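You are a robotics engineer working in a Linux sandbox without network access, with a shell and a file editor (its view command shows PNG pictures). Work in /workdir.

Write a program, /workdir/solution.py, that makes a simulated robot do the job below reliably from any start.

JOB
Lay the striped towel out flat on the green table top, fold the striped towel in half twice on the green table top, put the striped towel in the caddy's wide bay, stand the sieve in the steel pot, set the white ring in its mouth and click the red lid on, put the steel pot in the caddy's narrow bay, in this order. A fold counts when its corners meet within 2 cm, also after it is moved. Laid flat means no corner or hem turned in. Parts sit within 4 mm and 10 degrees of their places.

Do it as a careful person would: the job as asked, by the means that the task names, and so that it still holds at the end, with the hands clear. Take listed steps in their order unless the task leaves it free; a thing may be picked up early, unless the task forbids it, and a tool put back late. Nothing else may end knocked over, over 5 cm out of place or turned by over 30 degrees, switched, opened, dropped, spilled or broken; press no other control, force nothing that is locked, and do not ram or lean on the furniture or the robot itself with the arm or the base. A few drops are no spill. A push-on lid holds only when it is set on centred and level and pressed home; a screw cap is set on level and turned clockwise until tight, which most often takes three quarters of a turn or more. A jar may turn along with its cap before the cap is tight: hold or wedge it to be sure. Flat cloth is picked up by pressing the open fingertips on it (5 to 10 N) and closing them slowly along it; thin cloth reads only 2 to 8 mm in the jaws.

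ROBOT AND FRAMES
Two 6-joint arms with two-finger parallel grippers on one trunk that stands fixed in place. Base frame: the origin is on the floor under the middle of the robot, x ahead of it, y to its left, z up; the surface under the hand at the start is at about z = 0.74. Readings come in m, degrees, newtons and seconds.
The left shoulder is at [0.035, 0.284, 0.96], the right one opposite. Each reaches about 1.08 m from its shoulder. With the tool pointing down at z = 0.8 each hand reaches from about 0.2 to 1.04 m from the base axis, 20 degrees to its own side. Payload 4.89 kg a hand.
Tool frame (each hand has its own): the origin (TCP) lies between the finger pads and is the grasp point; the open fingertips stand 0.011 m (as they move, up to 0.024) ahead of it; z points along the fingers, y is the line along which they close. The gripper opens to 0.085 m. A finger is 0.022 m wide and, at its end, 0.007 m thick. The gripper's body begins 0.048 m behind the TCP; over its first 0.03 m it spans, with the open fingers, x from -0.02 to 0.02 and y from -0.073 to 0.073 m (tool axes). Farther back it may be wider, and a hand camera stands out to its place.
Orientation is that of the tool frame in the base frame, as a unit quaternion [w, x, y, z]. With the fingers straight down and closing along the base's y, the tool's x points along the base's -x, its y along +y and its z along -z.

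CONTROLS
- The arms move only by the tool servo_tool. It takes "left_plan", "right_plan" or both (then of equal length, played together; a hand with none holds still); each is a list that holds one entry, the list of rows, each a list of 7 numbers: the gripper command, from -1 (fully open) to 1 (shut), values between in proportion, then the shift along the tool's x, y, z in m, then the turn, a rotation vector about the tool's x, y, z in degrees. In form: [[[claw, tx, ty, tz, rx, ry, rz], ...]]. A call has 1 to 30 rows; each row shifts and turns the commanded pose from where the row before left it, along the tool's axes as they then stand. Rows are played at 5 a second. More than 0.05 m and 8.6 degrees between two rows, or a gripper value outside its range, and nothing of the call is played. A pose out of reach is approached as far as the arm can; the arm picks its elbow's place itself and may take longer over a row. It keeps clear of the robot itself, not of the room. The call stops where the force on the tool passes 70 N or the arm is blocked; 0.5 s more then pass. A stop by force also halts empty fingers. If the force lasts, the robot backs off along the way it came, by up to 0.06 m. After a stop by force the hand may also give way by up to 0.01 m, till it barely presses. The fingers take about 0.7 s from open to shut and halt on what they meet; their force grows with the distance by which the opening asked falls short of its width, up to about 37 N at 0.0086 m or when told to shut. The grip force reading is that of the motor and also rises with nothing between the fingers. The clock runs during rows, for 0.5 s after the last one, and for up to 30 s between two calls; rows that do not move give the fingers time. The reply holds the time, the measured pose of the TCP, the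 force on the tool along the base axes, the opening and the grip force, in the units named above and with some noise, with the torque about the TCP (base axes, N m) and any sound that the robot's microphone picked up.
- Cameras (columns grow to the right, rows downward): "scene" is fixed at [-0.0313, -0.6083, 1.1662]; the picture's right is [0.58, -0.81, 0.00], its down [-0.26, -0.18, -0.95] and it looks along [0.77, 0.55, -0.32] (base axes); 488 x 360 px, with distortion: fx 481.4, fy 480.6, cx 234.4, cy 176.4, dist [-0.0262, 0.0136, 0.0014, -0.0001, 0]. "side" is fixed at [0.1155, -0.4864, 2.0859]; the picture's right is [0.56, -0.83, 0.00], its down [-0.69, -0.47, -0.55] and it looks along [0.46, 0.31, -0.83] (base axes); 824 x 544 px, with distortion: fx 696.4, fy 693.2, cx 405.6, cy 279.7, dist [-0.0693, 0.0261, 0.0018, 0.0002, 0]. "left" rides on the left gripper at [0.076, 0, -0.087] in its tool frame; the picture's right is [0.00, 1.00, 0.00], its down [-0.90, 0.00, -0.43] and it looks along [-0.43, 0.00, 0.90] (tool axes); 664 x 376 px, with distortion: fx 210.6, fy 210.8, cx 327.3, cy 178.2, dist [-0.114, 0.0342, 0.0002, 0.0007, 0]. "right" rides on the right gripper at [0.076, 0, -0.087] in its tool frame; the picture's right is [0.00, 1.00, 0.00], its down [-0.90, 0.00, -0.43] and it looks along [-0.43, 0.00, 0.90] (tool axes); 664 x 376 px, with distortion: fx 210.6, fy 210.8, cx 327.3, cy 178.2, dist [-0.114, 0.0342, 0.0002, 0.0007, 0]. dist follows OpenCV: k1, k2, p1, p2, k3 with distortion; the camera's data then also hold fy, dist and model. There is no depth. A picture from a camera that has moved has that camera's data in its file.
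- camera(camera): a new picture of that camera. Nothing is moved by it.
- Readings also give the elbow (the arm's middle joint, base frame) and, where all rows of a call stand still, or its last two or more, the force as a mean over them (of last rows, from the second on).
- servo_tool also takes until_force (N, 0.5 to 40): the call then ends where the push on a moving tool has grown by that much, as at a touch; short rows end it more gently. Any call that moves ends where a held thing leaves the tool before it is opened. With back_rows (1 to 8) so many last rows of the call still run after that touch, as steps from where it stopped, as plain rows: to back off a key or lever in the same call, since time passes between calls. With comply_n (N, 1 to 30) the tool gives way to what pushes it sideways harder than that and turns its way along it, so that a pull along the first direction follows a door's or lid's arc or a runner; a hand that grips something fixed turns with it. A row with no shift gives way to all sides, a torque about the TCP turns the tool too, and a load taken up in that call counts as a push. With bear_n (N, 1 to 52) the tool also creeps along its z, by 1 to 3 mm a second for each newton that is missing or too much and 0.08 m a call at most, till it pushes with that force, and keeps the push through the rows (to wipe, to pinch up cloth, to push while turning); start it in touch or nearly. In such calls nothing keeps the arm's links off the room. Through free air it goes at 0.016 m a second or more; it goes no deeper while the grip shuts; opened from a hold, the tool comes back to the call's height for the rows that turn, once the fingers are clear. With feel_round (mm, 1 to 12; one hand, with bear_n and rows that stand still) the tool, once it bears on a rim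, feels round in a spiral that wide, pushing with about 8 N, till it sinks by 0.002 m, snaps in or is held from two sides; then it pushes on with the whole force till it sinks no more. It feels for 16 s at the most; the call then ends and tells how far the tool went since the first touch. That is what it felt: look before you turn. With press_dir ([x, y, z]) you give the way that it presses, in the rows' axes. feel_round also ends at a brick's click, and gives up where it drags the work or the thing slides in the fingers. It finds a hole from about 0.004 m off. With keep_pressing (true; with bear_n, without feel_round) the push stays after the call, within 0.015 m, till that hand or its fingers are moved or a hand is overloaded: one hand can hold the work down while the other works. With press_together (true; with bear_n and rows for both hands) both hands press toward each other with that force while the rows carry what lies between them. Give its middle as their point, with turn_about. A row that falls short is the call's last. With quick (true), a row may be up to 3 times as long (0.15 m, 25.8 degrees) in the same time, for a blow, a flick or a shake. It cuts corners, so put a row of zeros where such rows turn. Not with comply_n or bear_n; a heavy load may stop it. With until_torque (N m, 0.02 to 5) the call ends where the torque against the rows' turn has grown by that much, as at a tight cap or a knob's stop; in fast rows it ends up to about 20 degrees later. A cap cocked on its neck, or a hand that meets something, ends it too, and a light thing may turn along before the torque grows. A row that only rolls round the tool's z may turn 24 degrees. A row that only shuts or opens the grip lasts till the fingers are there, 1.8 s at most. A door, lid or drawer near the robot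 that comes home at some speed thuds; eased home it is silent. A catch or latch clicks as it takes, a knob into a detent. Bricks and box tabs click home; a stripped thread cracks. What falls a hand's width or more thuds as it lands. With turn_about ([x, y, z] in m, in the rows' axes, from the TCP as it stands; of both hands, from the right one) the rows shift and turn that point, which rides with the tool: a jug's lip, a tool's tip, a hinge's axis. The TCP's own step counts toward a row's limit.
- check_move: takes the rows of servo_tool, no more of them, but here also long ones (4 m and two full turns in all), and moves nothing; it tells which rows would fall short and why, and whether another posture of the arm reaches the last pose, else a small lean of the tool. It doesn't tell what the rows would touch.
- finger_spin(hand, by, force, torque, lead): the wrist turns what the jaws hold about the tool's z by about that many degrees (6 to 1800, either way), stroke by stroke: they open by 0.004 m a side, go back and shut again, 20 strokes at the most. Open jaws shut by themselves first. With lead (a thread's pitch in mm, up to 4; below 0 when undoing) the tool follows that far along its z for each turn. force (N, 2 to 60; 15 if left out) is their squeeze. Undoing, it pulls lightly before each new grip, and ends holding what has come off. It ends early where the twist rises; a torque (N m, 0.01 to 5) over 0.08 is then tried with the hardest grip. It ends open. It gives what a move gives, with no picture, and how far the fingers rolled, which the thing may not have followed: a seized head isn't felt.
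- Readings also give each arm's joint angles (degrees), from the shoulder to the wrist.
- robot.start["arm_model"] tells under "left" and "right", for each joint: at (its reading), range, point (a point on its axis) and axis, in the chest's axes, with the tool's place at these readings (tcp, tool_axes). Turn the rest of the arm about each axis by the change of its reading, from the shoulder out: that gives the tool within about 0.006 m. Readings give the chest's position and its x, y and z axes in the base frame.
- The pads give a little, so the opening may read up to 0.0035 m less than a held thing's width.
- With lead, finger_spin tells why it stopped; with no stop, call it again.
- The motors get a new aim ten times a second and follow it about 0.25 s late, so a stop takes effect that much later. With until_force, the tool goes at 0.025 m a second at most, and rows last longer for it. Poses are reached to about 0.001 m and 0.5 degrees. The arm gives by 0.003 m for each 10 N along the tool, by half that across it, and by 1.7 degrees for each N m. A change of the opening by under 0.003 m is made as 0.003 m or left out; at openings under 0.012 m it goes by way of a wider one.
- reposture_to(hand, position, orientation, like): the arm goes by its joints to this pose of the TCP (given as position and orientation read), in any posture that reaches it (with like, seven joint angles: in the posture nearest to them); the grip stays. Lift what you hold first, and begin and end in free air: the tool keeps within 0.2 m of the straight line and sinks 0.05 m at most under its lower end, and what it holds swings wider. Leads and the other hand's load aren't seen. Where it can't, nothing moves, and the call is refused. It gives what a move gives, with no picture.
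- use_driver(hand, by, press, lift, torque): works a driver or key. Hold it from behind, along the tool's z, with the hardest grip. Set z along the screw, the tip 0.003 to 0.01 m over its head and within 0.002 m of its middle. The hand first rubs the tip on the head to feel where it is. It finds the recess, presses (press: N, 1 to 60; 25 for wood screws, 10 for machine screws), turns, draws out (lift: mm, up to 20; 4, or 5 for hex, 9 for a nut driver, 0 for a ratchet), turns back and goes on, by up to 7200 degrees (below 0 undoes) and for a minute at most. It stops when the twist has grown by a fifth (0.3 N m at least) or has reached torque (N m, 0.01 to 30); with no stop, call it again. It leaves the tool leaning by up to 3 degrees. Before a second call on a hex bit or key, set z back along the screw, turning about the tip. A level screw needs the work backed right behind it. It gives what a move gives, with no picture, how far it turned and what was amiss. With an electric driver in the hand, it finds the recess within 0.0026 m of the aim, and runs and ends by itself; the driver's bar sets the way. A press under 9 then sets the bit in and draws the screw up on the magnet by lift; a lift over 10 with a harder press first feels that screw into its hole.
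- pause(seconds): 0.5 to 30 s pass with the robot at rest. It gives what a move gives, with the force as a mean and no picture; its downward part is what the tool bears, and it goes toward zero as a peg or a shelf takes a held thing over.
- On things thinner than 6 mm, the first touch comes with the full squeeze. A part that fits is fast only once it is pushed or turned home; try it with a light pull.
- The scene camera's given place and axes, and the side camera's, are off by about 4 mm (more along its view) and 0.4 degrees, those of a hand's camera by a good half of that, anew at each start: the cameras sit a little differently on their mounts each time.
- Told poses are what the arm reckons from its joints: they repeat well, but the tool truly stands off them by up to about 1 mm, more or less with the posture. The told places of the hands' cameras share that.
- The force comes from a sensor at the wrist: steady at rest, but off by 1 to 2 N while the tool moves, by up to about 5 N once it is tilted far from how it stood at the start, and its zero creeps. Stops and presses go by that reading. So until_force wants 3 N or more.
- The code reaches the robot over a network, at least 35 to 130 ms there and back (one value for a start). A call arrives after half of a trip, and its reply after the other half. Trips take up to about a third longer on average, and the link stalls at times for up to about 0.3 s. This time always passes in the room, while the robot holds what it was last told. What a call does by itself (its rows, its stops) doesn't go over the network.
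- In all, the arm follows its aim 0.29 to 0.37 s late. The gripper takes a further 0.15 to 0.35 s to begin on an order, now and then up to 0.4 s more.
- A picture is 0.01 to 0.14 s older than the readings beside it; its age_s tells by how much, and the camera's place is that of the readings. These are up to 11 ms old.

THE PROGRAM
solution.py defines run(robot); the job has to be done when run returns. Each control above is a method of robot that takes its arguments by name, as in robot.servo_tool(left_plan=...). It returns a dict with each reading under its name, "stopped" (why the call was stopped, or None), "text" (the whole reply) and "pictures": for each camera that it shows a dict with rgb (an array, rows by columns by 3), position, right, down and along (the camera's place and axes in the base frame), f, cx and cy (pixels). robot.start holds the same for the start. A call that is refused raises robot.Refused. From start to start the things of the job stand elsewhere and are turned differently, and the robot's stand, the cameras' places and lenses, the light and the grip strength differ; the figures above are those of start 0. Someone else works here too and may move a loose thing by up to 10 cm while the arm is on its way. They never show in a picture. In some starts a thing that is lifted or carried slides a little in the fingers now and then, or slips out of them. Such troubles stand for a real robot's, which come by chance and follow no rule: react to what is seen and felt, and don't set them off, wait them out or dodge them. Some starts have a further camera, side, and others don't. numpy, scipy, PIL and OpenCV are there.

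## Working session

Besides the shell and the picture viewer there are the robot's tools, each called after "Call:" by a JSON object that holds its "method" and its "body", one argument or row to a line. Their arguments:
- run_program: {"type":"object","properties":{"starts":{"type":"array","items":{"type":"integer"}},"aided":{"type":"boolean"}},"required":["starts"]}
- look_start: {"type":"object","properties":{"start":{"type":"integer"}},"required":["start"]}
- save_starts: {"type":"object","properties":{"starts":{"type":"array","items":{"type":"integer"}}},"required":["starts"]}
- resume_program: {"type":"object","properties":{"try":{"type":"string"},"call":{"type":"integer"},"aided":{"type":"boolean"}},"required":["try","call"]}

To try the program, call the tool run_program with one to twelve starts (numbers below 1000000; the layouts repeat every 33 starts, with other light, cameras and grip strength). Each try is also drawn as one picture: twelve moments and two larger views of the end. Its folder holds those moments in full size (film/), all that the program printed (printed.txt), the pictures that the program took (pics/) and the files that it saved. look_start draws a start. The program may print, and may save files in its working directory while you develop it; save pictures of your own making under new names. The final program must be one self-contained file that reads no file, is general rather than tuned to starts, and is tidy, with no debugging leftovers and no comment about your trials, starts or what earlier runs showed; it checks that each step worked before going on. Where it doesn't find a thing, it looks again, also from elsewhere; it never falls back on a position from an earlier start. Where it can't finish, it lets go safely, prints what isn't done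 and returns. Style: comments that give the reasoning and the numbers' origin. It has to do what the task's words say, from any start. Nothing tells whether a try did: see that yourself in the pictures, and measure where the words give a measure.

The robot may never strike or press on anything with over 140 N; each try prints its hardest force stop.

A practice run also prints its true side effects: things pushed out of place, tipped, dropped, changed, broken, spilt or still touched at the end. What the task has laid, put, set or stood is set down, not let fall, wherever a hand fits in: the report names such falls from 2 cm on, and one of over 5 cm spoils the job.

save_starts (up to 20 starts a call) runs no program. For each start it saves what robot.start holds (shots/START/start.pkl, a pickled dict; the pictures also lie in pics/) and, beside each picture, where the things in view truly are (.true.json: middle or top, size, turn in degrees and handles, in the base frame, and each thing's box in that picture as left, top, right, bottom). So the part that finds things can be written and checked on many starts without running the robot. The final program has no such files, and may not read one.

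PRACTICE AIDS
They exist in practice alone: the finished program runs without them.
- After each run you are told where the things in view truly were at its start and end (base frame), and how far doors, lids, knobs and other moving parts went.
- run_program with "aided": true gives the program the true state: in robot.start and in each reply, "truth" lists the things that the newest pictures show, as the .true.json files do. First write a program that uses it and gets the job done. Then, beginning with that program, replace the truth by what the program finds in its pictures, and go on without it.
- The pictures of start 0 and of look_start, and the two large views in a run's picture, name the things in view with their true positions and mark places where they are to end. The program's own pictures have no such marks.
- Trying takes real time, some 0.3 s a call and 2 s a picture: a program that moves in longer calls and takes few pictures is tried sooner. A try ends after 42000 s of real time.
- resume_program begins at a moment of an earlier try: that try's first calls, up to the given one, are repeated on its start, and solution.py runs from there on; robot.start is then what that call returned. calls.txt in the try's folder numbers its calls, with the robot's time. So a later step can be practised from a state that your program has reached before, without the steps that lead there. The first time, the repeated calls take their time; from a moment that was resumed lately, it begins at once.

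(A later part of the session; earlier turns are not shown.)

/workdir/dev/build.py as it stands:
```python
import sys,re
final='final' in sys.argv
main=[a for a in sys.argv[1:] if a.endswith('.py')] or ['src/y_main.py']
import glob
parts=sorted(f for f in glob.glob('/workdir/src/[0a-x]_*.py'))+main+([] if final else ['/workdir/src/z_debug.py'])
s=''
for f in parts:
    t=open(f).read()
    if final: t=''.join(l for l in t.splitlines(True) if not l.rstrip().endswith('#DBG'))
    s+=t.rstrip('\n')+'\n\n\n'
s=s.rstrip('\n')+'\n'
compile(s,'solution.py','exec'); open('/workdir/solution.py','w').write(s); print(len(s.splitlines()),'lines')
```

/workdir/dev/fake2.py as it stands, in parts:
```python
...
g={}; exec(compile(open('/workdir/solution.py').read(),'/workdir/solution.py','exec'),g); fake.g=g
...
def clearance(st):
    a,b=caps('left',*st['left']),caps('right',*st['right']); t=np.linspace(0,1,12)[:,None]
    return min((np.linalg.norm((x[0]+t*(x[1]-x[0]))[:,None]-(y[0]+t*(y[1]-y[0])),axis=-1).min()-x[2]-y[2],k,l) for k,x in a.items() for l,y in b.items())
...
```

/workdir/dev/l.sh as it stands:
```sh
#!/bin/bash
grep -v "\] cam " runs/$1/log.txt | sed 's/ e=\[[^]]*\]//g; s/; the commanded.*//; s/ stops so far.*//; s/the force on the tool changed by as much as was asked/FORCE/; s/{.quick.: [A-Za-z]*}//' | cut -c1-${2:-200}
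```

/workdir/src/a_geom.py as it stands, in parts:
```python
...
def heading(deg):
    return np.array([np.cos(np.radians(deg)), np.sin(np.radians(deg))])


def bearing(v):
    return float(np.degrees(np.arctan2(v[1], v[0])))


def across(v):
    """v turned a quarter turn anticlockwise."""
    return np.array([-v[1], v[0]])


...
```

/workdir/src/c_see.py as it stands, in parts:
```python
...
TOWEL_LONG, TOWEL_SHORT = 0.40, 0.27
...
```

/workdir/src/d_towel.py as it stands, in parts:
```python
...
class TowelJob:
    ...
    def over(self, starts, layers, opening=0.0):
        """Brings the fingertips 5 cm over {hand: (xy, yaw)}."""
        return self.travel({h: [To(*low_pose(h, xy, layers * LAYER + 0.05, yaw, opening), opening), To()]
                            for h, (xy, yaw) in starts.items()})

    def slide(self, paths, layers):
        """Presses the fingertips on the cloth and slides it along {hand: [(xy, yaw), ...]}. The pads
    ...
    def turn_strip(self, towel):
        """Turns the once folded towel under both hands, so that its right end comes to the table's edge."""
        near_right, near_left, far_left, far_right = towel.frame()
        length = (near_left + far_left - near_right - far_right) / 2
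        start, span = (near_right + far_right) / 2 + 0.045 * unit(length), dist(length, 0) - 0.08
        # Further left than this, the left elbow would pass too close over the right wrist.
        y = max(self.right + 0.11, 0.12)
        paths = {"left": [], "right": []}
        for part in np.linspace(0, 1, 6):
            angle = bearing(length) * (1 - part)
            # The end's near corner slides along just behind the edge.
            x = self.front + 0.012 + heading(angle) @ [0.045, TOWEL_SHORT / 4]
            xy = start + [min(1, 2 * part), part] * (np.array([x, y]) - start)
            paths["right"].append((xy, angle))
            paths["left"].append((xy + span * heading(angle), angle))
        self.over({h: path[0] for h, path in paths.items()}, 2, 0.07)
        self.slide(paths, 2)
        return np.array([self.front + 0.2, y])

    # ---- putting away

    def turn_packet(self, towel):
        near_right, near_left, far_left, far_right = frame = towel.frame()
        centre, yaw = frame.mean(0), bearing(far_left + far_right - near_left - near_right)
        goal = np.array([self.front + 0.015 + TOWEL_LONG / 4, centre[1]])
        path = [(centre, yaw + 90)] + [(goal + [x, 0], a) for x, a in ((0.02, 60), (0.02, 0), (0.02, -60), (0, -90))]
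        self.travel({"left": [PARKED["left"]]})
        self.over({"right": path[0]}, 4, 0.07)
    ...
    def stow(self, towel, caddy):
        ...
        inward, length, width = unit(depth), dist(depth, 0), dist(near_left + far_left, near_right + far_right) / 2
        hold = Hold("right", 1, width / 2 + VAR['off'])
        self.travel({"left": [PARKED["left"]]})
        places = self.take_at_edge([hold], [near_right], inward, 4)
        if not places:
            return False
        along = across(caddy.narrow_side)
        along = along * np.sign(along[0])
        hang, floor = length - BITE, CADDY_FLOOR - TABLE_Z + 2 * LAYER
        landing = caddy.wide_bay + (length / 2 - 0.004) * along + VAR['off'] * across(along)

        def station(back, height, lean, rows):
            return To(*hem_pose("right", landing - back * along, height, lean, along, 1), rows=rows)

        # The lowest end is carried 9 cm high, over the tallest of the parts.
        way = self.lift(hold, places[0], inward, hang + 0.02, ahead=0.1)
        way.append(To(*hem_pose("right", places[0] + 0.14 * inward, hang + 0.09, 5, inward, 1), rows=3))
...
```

```bash
cd /workdir; sed -i 's/CADDY_FLOOR - TABLE_Z + 2 \* LAYER/CADDY_FLOOR + 2 * LAYER/' src/d_towel.py; python3 dev/build.py dev/e6.py; cat > /tmp/t.py <<'E'
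import sys; sys.argv=['x','0','0']; src=open('dev/fake2.py').read().split('old=g')[0]; exec(src)
for dx in (0,0.05):
  for Y in (0.12,0.17,0.22,0.27):
    o=[]
    for lean in (0,15,30):
        L=g['low_pose']('left',np.array([0.993+dx,Y]),0.004,0,0.07)
        R=g['tip_pose'](np.array([0.661+dx,Y]),0.004,g['hand_axes'](0,lean),0.07)
        c=clearance({'left':L,'right':R}); o.append((round(c[0],3),c[1],c[2],bool(g['reaches']('right',*R))))
    rel=g['hem_pose']('left',np.array([0.817+dx,Y-0.03]),0.02,-30,np.array([1.,0]),1)[1]
    print(dx,Y,'leftlean',round(np.degrees(np.arcsin(L[1][0,2]))),'release',round(np.degrees(np.arcsin(rel[0,2]))),o)
E
python3 /tmp/t.py | sed 's/np.float64//g'
```

```text
1586 lines
0 0.12 leftlean 18 release -18 [((0.07), 'w1', 'hand', True), ((0.057), 'elbow', 'w2', True), ((0.032), 'elbow', 'hand', True)]
0 0.17 leftlean 14 release -22 [((0.067), 'elbow', 'w1', True), ((0.037), 'elbow', 'w2', True), ((0.015), 'elbow', 'hand', True)]
0 0.22 leftlean 10 release -25 [((0.045), 'elbow', 'w1', True), ((0.015), 'elbow', 'w2', True), ((-0.003), 'elbow', 'w2', True)]
0 0.27 leftlean 8 release -27 [((0.031), 'elbow', 'w1', False), ((0.002), 'elbow', 'w2', True), ((-0.006), 'elbow', 'w2', True)]
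0.05 0.12 leftlean 32 release -8 [((0.023), 'w1', 'hand', True), ((0.063), 'w1', 'hand', True), ((0.045), 'elbow', 'w2', True)]
0.05 0.17 leftlean 26 release -12 [((0.04), 'w1', 'hand', True), ((0.049), 'elbow', 'w1', True), ((0.025), 'elbow', 'w2', True)]
0.05 0.22 leftlean 22 release -15 [((0.053), 'w1', 'hand', False), ((0.03), 'elbow', 'w1', True), ((0.009), 'elbow', 'w2', True)]
0.05 0.27 leftlean 20 release -17 [((0.044), 'fore', 'hand', False), ((0.017), 'elbow', 'w1', True), ((0.003), 'elbow', 'w2', True)]
```

```bash
cd /workdir; cat > /tmp/t.py <<'E'
import sys; sys.argv=['x','0','0']; src=open('dev/fake2.py').read().split('old=g')[0]; exec(src)
for dx in (0,0.05):
  for Y in (0.08,0.11,0.14,0.17):
    o=[]
    for b in (0,6,10):
      u=g['heading'](b); v=g['across'](u); s=np.array([0.665+dx,Y])
      L=g['low_pose']('left',s+0.332*u+0.022*v,0.004,b,0.05)
      R=g['low_pose']('right',s-0.022*v,0.004,b,0.05)
      c=clearance({'left':L,'right':R})
      rel=g['hem_pose']('left',s+0.152*u-0.03*v,0.02,-30,u,1)[1]
      o.append((b,round(c[0],3),c[1],c[2],round(np.degrees(np.arcsin(rel[0,2])))))
    print(dx,Y,o)
E
python3 /tmp/t.py | sed 's/np.float64//g'
```

```text
0 0.08 [(0, (0.073), 'w1', 'hand', -15), (6, (0.092), 'w1', 'hand', -17), (10, (0.102), 'w1', 'hand', -18)]
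0 0.11 [(0, (0.079), 'w1', 'hand', -17), (6, (0.097), 'w1', 'hand', -19), (10, (0.108), 'w1', 'hand', -21)]
0 0.14 [(0, (0.092), 'w1', 'hand', -20), (6, (0.103), 'w1', 'hand', -21), (10, (0.111), 'elbow', 'w1', -23)]
0 0.17 [(0, (0.08), 'elbow', 'w1', -22), (6, (0.091), 'elbow', 'w1', -23), (10, (0.097), 'elbow', 'w1', -24)]
0.05 0.08 [(0, (0.057), 'w1', 'hand', -5), (6, (0.044), 'w1', 'hand', -6), (10, (0.055), 'w1', 'hand', -7)]
0.05 0.11 [(0, (0.034), 'w1', 'hand', -7), (6, (0.05), 'w1', 'hand', -9), (10, (0.059), 'w1', 'hand', -10)]
0.05 0.14 [(0, (0.044), 'w1', 'hand', -10), (6, (0.054), 'w1', 'hand', -11), (10, (0.07), 'w1', 'hand', -12)]
0.05 0.17 [(0, (0.048), 'w1', 'hand', -12), (6, (0.059), 'w1', 'hand', -13), (10, (0.075), 'w1', 'hand', -14)]
```

```bash
cd /workdir; python3 - <<'E'
s=open('src/d_towel.py').read()
a=s.index("        # Further left than this, the left elbow"); b=s.index("    # ---- putting away")
s=s[:a]+'''        # The left arm has to pass the right wrist. In the arm model that leaves 6 cm at least if the
        # strip ends at this y, 8 degrees askew, and each hand presses 2.2 cm to its own side.
        y, askew, aside = np.clip(0.17, self.right + 0.1, self.left - 0.15), 8, 0.022
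        paths = {"left": [], "right": []}
        for part in np.linspace(0, 1, 6):
            angle = bearing(length) + part * (askew - bearing(length))
            along = heading(angle)
            # The end's near corner slides along just behind the edge.
            x = self.front + 0.01 + along @ [0.045, TOWEL_SHORT / 4]
            xy = start + [min(1, 2 * part), part] * (np.array([x, y]) - start)
            paths["right"].append((xy - aside * across(along), angle))
            paths["left"].append((xy + span * along + aside * across(along), angle))
        self.over({h: path[0] for h, path in paths.items()}, 2, 0.05)
        self.slide(paths, 2)
        return np.array([self.front + 0.2, y + 0.02])

'''+s[b:]
open('src/d_towel.py','w').write(s)
E
sed -i 's/^Y=max.*/Y=0.17-dy/' dev/fake2.py; python3 dev/build.py dev/e6.py; echo 0 > /tmp/ctr; for a in "0 0" "0.05 0" "0 0.1" "0.05 0.0" "0 0.05" "0.05 0"; do echo "== $a"; python3 dev/fake2.py $a 2>&1 | awk '{k=$1 $2 $3; if(!(k in s))print; s[k]=1}' | cut -c1-170; grep -E "STOWED" /tmp/fake/log.txt; done; bash dev/l.sh ../../tmp/fake 150 | tail -52; echo 0 > /tmp/ctr
```

```text
1588 lines
== 0 0
STOWED True
== 0.05 0
CLOSE 23.1 0.065 ('w1', 'hand') {'left': array([1.034 , 0.2366, 0.7654]), 'right': array([0.721 , 0.1482, 0.7628])}
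CLOSE 27.4 0.065 ('w1', 'hand') {'left': array([1.0345, 0.2367, 0.8255]), 'right': array([0.721 , 0.1482, 0.8229])}
CLOSE 28.5 0.065 ('w1', 'hand') {'left': array([0.904, 0.19 , 1.05 ]), 'right': array([ 0.62, -0.25,  1.02])}
STOWED True
== 0 0.1
STOWED True
== 0.05 0.0
CLOSE 23.1 0.065 ('w1', 'hand') {'left': array([1.034 , 0.2366, 0.7654]), 'right': array([0.721 , 0.1482, 0.7628])}
CLOSE 27.4 0.065 ('w1', 'hand') {'left': array([1.0345, 0.2367, 0.8255]), 'right': array([0.721 , 0.1482, 0.8228])}
CLOSE 28.5 0.065 ('w1', 'hand') {'left': array([0.904, 0.19 , 1.05 ]), 'right': array([ 0.62, -0.25,  1.02])}
STOWED True
== 0 0.05
STOWED True
== 0.05 0
CLOSE 23.1 0.065 ('w1', 'hand') {'left': array([1.034 , 0.2366, 0.7654]), 'right': array([0.721 , 0.1482, 0.7628])}
CLOSE 27.4 0.065 ('w1', 'hand') {'left': array([1.0345, 0.2367, 0.8255]), 'right': array([0.721 , 0.1482, 0.8229])}
CLOSE 28.5 0.065 ('w1', 'hand') {'left': array([0.904, 0.19 , 1.05 ]), 'right': array([ 0.62, -0.25,  1.02])}
STOWED True
FLAT
[1] t=1.7 +1.7 6 rows  | l [0.73, 0.35, 0.8157] F=[0.0, 0.0, 0.0] w=0.003 | r [0.73, -0.01, 0.8157] F=[0.0, 0.0, 0.0] w=0.003
[4] t=2.8 +1.1 3 rows  | l [0.732, 0.352, 0.7687] F=[0.0, 0.0, 0.0] w=0.003 | r [0.732, -0.008, 0.7687] F=[0.0, 0.0, 0.0] w=0.003
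[5] t=4.7 +1.9 7 rows {'bear_n': 4} | l [0.676, 0.352, 0.7637] F=[0.0, 0.0, 0.0] w=0.003 | r [0.676, -0.008, 0.7637] F=[0.0, 0.0, 0.0] w=0.003
[6] t=5.6 +0.9 2 rows  | l [0.676, 0.352, 0.8237] F=[0.0, 0.0, 0.0] w=0.003 | r [0.676, -0.008, 0.8237] F=[0.0, 0.0, 0.0] w=0.003
edge [0.654, 0.654] [[0.65, 0.359], [0.65, -0.015]] 0.0
[7] t=7.5 +1.9 7 rows  | l [0.5664, 0.359, 0.743] F=[0.0, 0.0, 0.0] w=0.04 | r [0.5664, -0.015, 0.743] F=[0.0, 0.0, 0.0] w=0.04
[8] t=8.8 +1.3 4 rows  | l [0.6264, 0.359, 0.743] F=[0.0, 0.0, 0.0] w=0.04 | r [0.6264, -0.015, 0.743] F=[0.0, 0.0, 0.0] w=0.04
[11] t=9.5 +0.7 1 rows  | l [0.6264, 0.359, 0.743] F=[0.0, 0.0, 0.0] w=0.003 | r [0.6264, -0.015, 0.743] F=[0.0, 0.0, 0.0] w=0.003
[14] t=14.2 +4.7 21 rows  | l [0.7744, 0.359, 0.8207] F=[0.0, 0.0, 0.0] w=0.003 | r [0.771, -0.015, 0.8223] F=[0.0, 0.0, 0.0] w=0.003
release left [0.7986, 0.361] -30.0
release right [0.7986, -0.013] -15.0
[17] t=16.1 +1.9 7 rows  | l [0.8105, 0.361, 0.7837] F=[0.0, 0.0, 0.0] w=0.003 | r [0.8047, -0.013, 0.7861] F=[0.0, 0.0, 0.0] w=0.003
[20] t=18.2 +2.1 8 rows  | l [0.8405, 0.361, 0.8337] F=[0.0, 0.0, 0.0] w=0.02 | r [0.8347, -0.013, 0.8361] F=[0.0, 0.0, 0.0] w=0.02
[23] t=20.3 +2.1 8 rows  | l [0.7941, 0.165, 1.0212] F=[0.0, 0.0, 0.0] w=0.085 | r [0.62, -0.25, 1.0213] F=[0.0, 0.0, 0.0] w=0.085
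FOLD1 True [0.41, 0.135, 0.41, 0.135] 0
[25] t=22.0 +1.7 6 rows  | l [0.7306, 0.34, 0.816] F=[0.0, 0.0, 0.0] w=0.05 | r [0.7745, 0.01, 0.8161] F=[0.0, 0.0, 0.0] w=0.05
[26] t=23.1 +1.1 3 rows  | l [0.7306, 0.34, 0.769] F=[0.0, 0.0, 0.0] w=0.05 | r [0.7745, 0.01, 0.7691] F=[0.0, 0.0, 0.0] w=0.05
[27] t=27.4 +4.3 19 rows {'bear_n': 4} | l [1.0341, 0.2366, 0.7666] F=[0.0, 0.0, 0.0] w=0.05 | r [0.721, 0.1482, 0.7641] F=[0.0, 0.0, 0.0] w=0.05
[28] t=28.5 +1.1 3 rows  | l [1.0341, 0.2366, 0.8266] F=[0.0, 0.0, 0.0] w=0.05 | r [0.721, 0.1482, 0.8241] F=[0.0, 0.0, 0.0] w=0.05
[29] t=30.4 +1.9 7 rows  | l [0.9036, 0.1899, 1.0511] F=[0.0, 0.0, 0.0] w=0.085 | r [0.62, -0.25, 1.0212] F=[0.0, 0.0, 0.0] w=0.085
TURNED [0.136, 0.412, 0.136, 0.412] 0
[31] t=32.1 +1.7 6 rows  | l [0.7106, 0.1694, 0.8188] F=[0.0, 0.0, 0.0] w=0.003
[33] t=33.2 +1.1 3 rows  | l [0.7126, 0.1714, 0.7718] F=[0.0, 0.0, 0.0] w=0.003
[34] t=35.1 +1.9 7 rows {'bear_n': 4} | l [0.6756, 0.1714, 0.7668] F=[0.0, 0.0, 0.0] w=0.003
[35] t=36.2 +1.1 3 rows  | l [0.6756, 0.1714, 0.8268] F=[0.0, 0.0, 0.0] w=0.003
edge [0.654] [[0.65, 0.139]] 0.0
[36] t=38.1 +1.9 7 rows  | l [0.5664, 0.139, 0.744] F=[0.0, 0.0, 0.0] w=0.04
[37] t=39.4 +1.3 4 rows  | l [0.6264, 0.139, 0.744] F=[0.0, 0.0, 0.0] w=0.04
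[39] t=40.1 +0.7 1 rows  | l [0.6264, 0.139, 0.744] F=[0.0, 0.0, 0.0] w=0.003
[41] t=45.0 +4.9 22 rows  | l [0.8383, 0.139, 0.8267] F=[0.0, 0.0, 0.0] w=0.003
release left [0.8671, 0.141] -12.0
[43] t=46.9 +1.9 7 rows  | l [0.872, 0.141, 0.7903] F=[0.0, 0.0, 0.0] w=0.003
[45] t=49.0 +2.1 8 rows  | l [0.902, 0.141, 0.8403] F=[0.0, 0.0, 0.0] w=0.02
[47] t=50.9 +1.9 7 rows  | l [0.834, 0.19, 0.9812] F=[0.0, 0.0, 0.0] w=0.085 | r [0.62, -0.25, 1.0212] F=[0.0, 0.0, 0.0] w=0.085
FOLD2 True [0.136, 0.205, 0.136, 0.205] 0
[49] t=52.2 +1.3 4 rows  | l [0.6, 0.42, 1.0212] F=[0.0, 0.0, 0.0] w=0.085
[50] t=52.9 +0.7 1 rows  | l [0.6, 0.42, 1.0212] F=[0.0, 0.0, 0.0] w=0.085
[51] t=54.8 +1.9 7 rows  | r [0.73, 0.1695, 0.8229] F=[0.0, 0.0, 0.0] w=0.003
[53] t=55.9 +1.1 3 rows  | r [0.732, 0.1715, 0.7759] F=[0.0, 0.0, 0.0] w=0.003
[54] t=57.8 +1.9 7 rows {'bear_n': 4} | r [0.676, 0.1715, 0.7709] F=[0.0, 0.0, 0.0] w=0.003
[55] t=58.9 +1.1 3 rows  | r [0.676, 0.1715, 0.8309] F=[0.0, 0.0, 0.0] w=0.003
edge [0.654] [[0.65, 0.172]] 0.0
[56] t=60.8 +1.9 7 rows  | r [0.5664, 0.172, 0.746] F=[0.0, 0.0, 0.0] w=0.04
[57] t=62.1 +1.3 4 rows  | r [0.6264, 0.172, 0.746] F=[0.0, 0.0, 0.0] w=0.04
[59] t=62.8 +0.7 1 rows  | r [0.6264, 0.172, 0.746] F=[0.0, 0.0, 0.0] w=0.003
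[61] t=69.3 +6.5 30 rows  | r [1.1167, -0.213, 1.0377] F=[0.0, 0.0, 0.0] w=0.003
[62] t=70.2 +0.9 2 rows  | r [1.1167, -0.213, 1.0377] F=[0.0, 0.0, 0.0] w=0.003
[65] t=75.3 +5.1 23 rows  | r [0.8616, -0.213, 0.7907] F=[0.0, 0.0, 0.0] w=0.003
[67] t=77.4 +2.1 8 rows  | r [0.8216, -0.213, 0.86] F=[0.0, 0.0, 0.0] w=0.022
[69] t=79.5 +2.1 8 rows  | r [0.935, -0.213, 0.9812] F=[0.0, 0.0, 0.0] w=0.085 | l [0.6, 0.42, 1.0212] F=[0.0, 0.0, 0.0] w=0.085
STOWED True
```

```bash
cd /workdir && cat /tmp/ctr; ls runs | tail -20; wc -l solution.py src/*.py dev/e6.py; cat dev/e6.py
```

```text
0
019_start18
019_start2
019_start22
019_start26
019_start3
019_start31
019_start5
019_start8
020_start1
020_start11
020_start12
020_start16
020_start18
020_start22
020_start26
020_start3
020_start4
020_start6
020_start8
020_start9
  1588 solution.py
   129 src/a_geom.py
   107 src/b_move.py
   306 src/c_see.py
   535 src/d_towel.py
   128 src/e_parts_see.py
   269 src/f_parts.py
    69 src/z_debug.py
    35 dev/e6.py
  3166 total
def counter():
    import fcntl
    with open('/tmp/ctr','r+') as f:
        fcntl.flock(f,fcntl.LOCK_EX); v=int(f.read()); f.seek(0); f.write(str(v+1)); return v
def sides(t):
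    f=t.frame(); return np.linalg.norm(f-np.roll(f,-1,0),axis=1), t.misfit()[1]
def run(robot):
    v=counter()
    VAR.update(rounds=6,above=[0.012,0.018][v%2],rise=[0.0,0.8][v//2%2],inset2=[0.035,0.06][v//6%2],stow='OCK'[v%3])
    VAR.update(comb=VAR['stow']=='K',off=0.02*(VAR['stow']=='O'))
    log(VAR)
    arms=Arms(robot); job=TowelJob(arms); pot=PotJob(arms)
    try:
        t=job.survey()
        for _ in range(2):
            t=job.spread(t); log('FLAT')
            ok=job.fold(t,LONG_HEM,1); t=job.look(job.middle-[0.03,0],height=1.02,layers=2); log('FOLD1',ok,*sides(t))
            if ok: break
        else: return
        c=job.turn_strip(t); t=job.look(c+[0.05,0],height=1.05,layers=2); log('TURNED',*sides(t))
        for _ in range(2):
            ok=job.fold(t,[Hold('left',1,VAR['inset2'])],2); t=job.look(c-[0.02,0],height=0.98,layers=4); log('FOLD2',ok,*sides(t))
            if ok: break
        else: return
        job.travel({"left":[PARKED["left"]]})
        caddy=CADDY(pot)
        if VAR['stow']=='O':
            job.turn_packet(t); t=Towel(job.view(c-[0.02,0],'right',0.98,layers=4)); dbg_towel(t); log('TURNED2',*sides(t))
        ok=job.stow(t,caddy)
        job.view(caddy.wide_bay-[0.02,0],'right',0.98); log('STOWED',ok)
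    except Trouble as e: log('TROUBLE',e)
def CADDY(pot):
    if _os.getcwd()!='/tmp/fake': return pot.find_caddy()
    class C: narrow_side=np.array([0,-1.]); wide_bay=np.array([0.905,-0.213])
    return C
```

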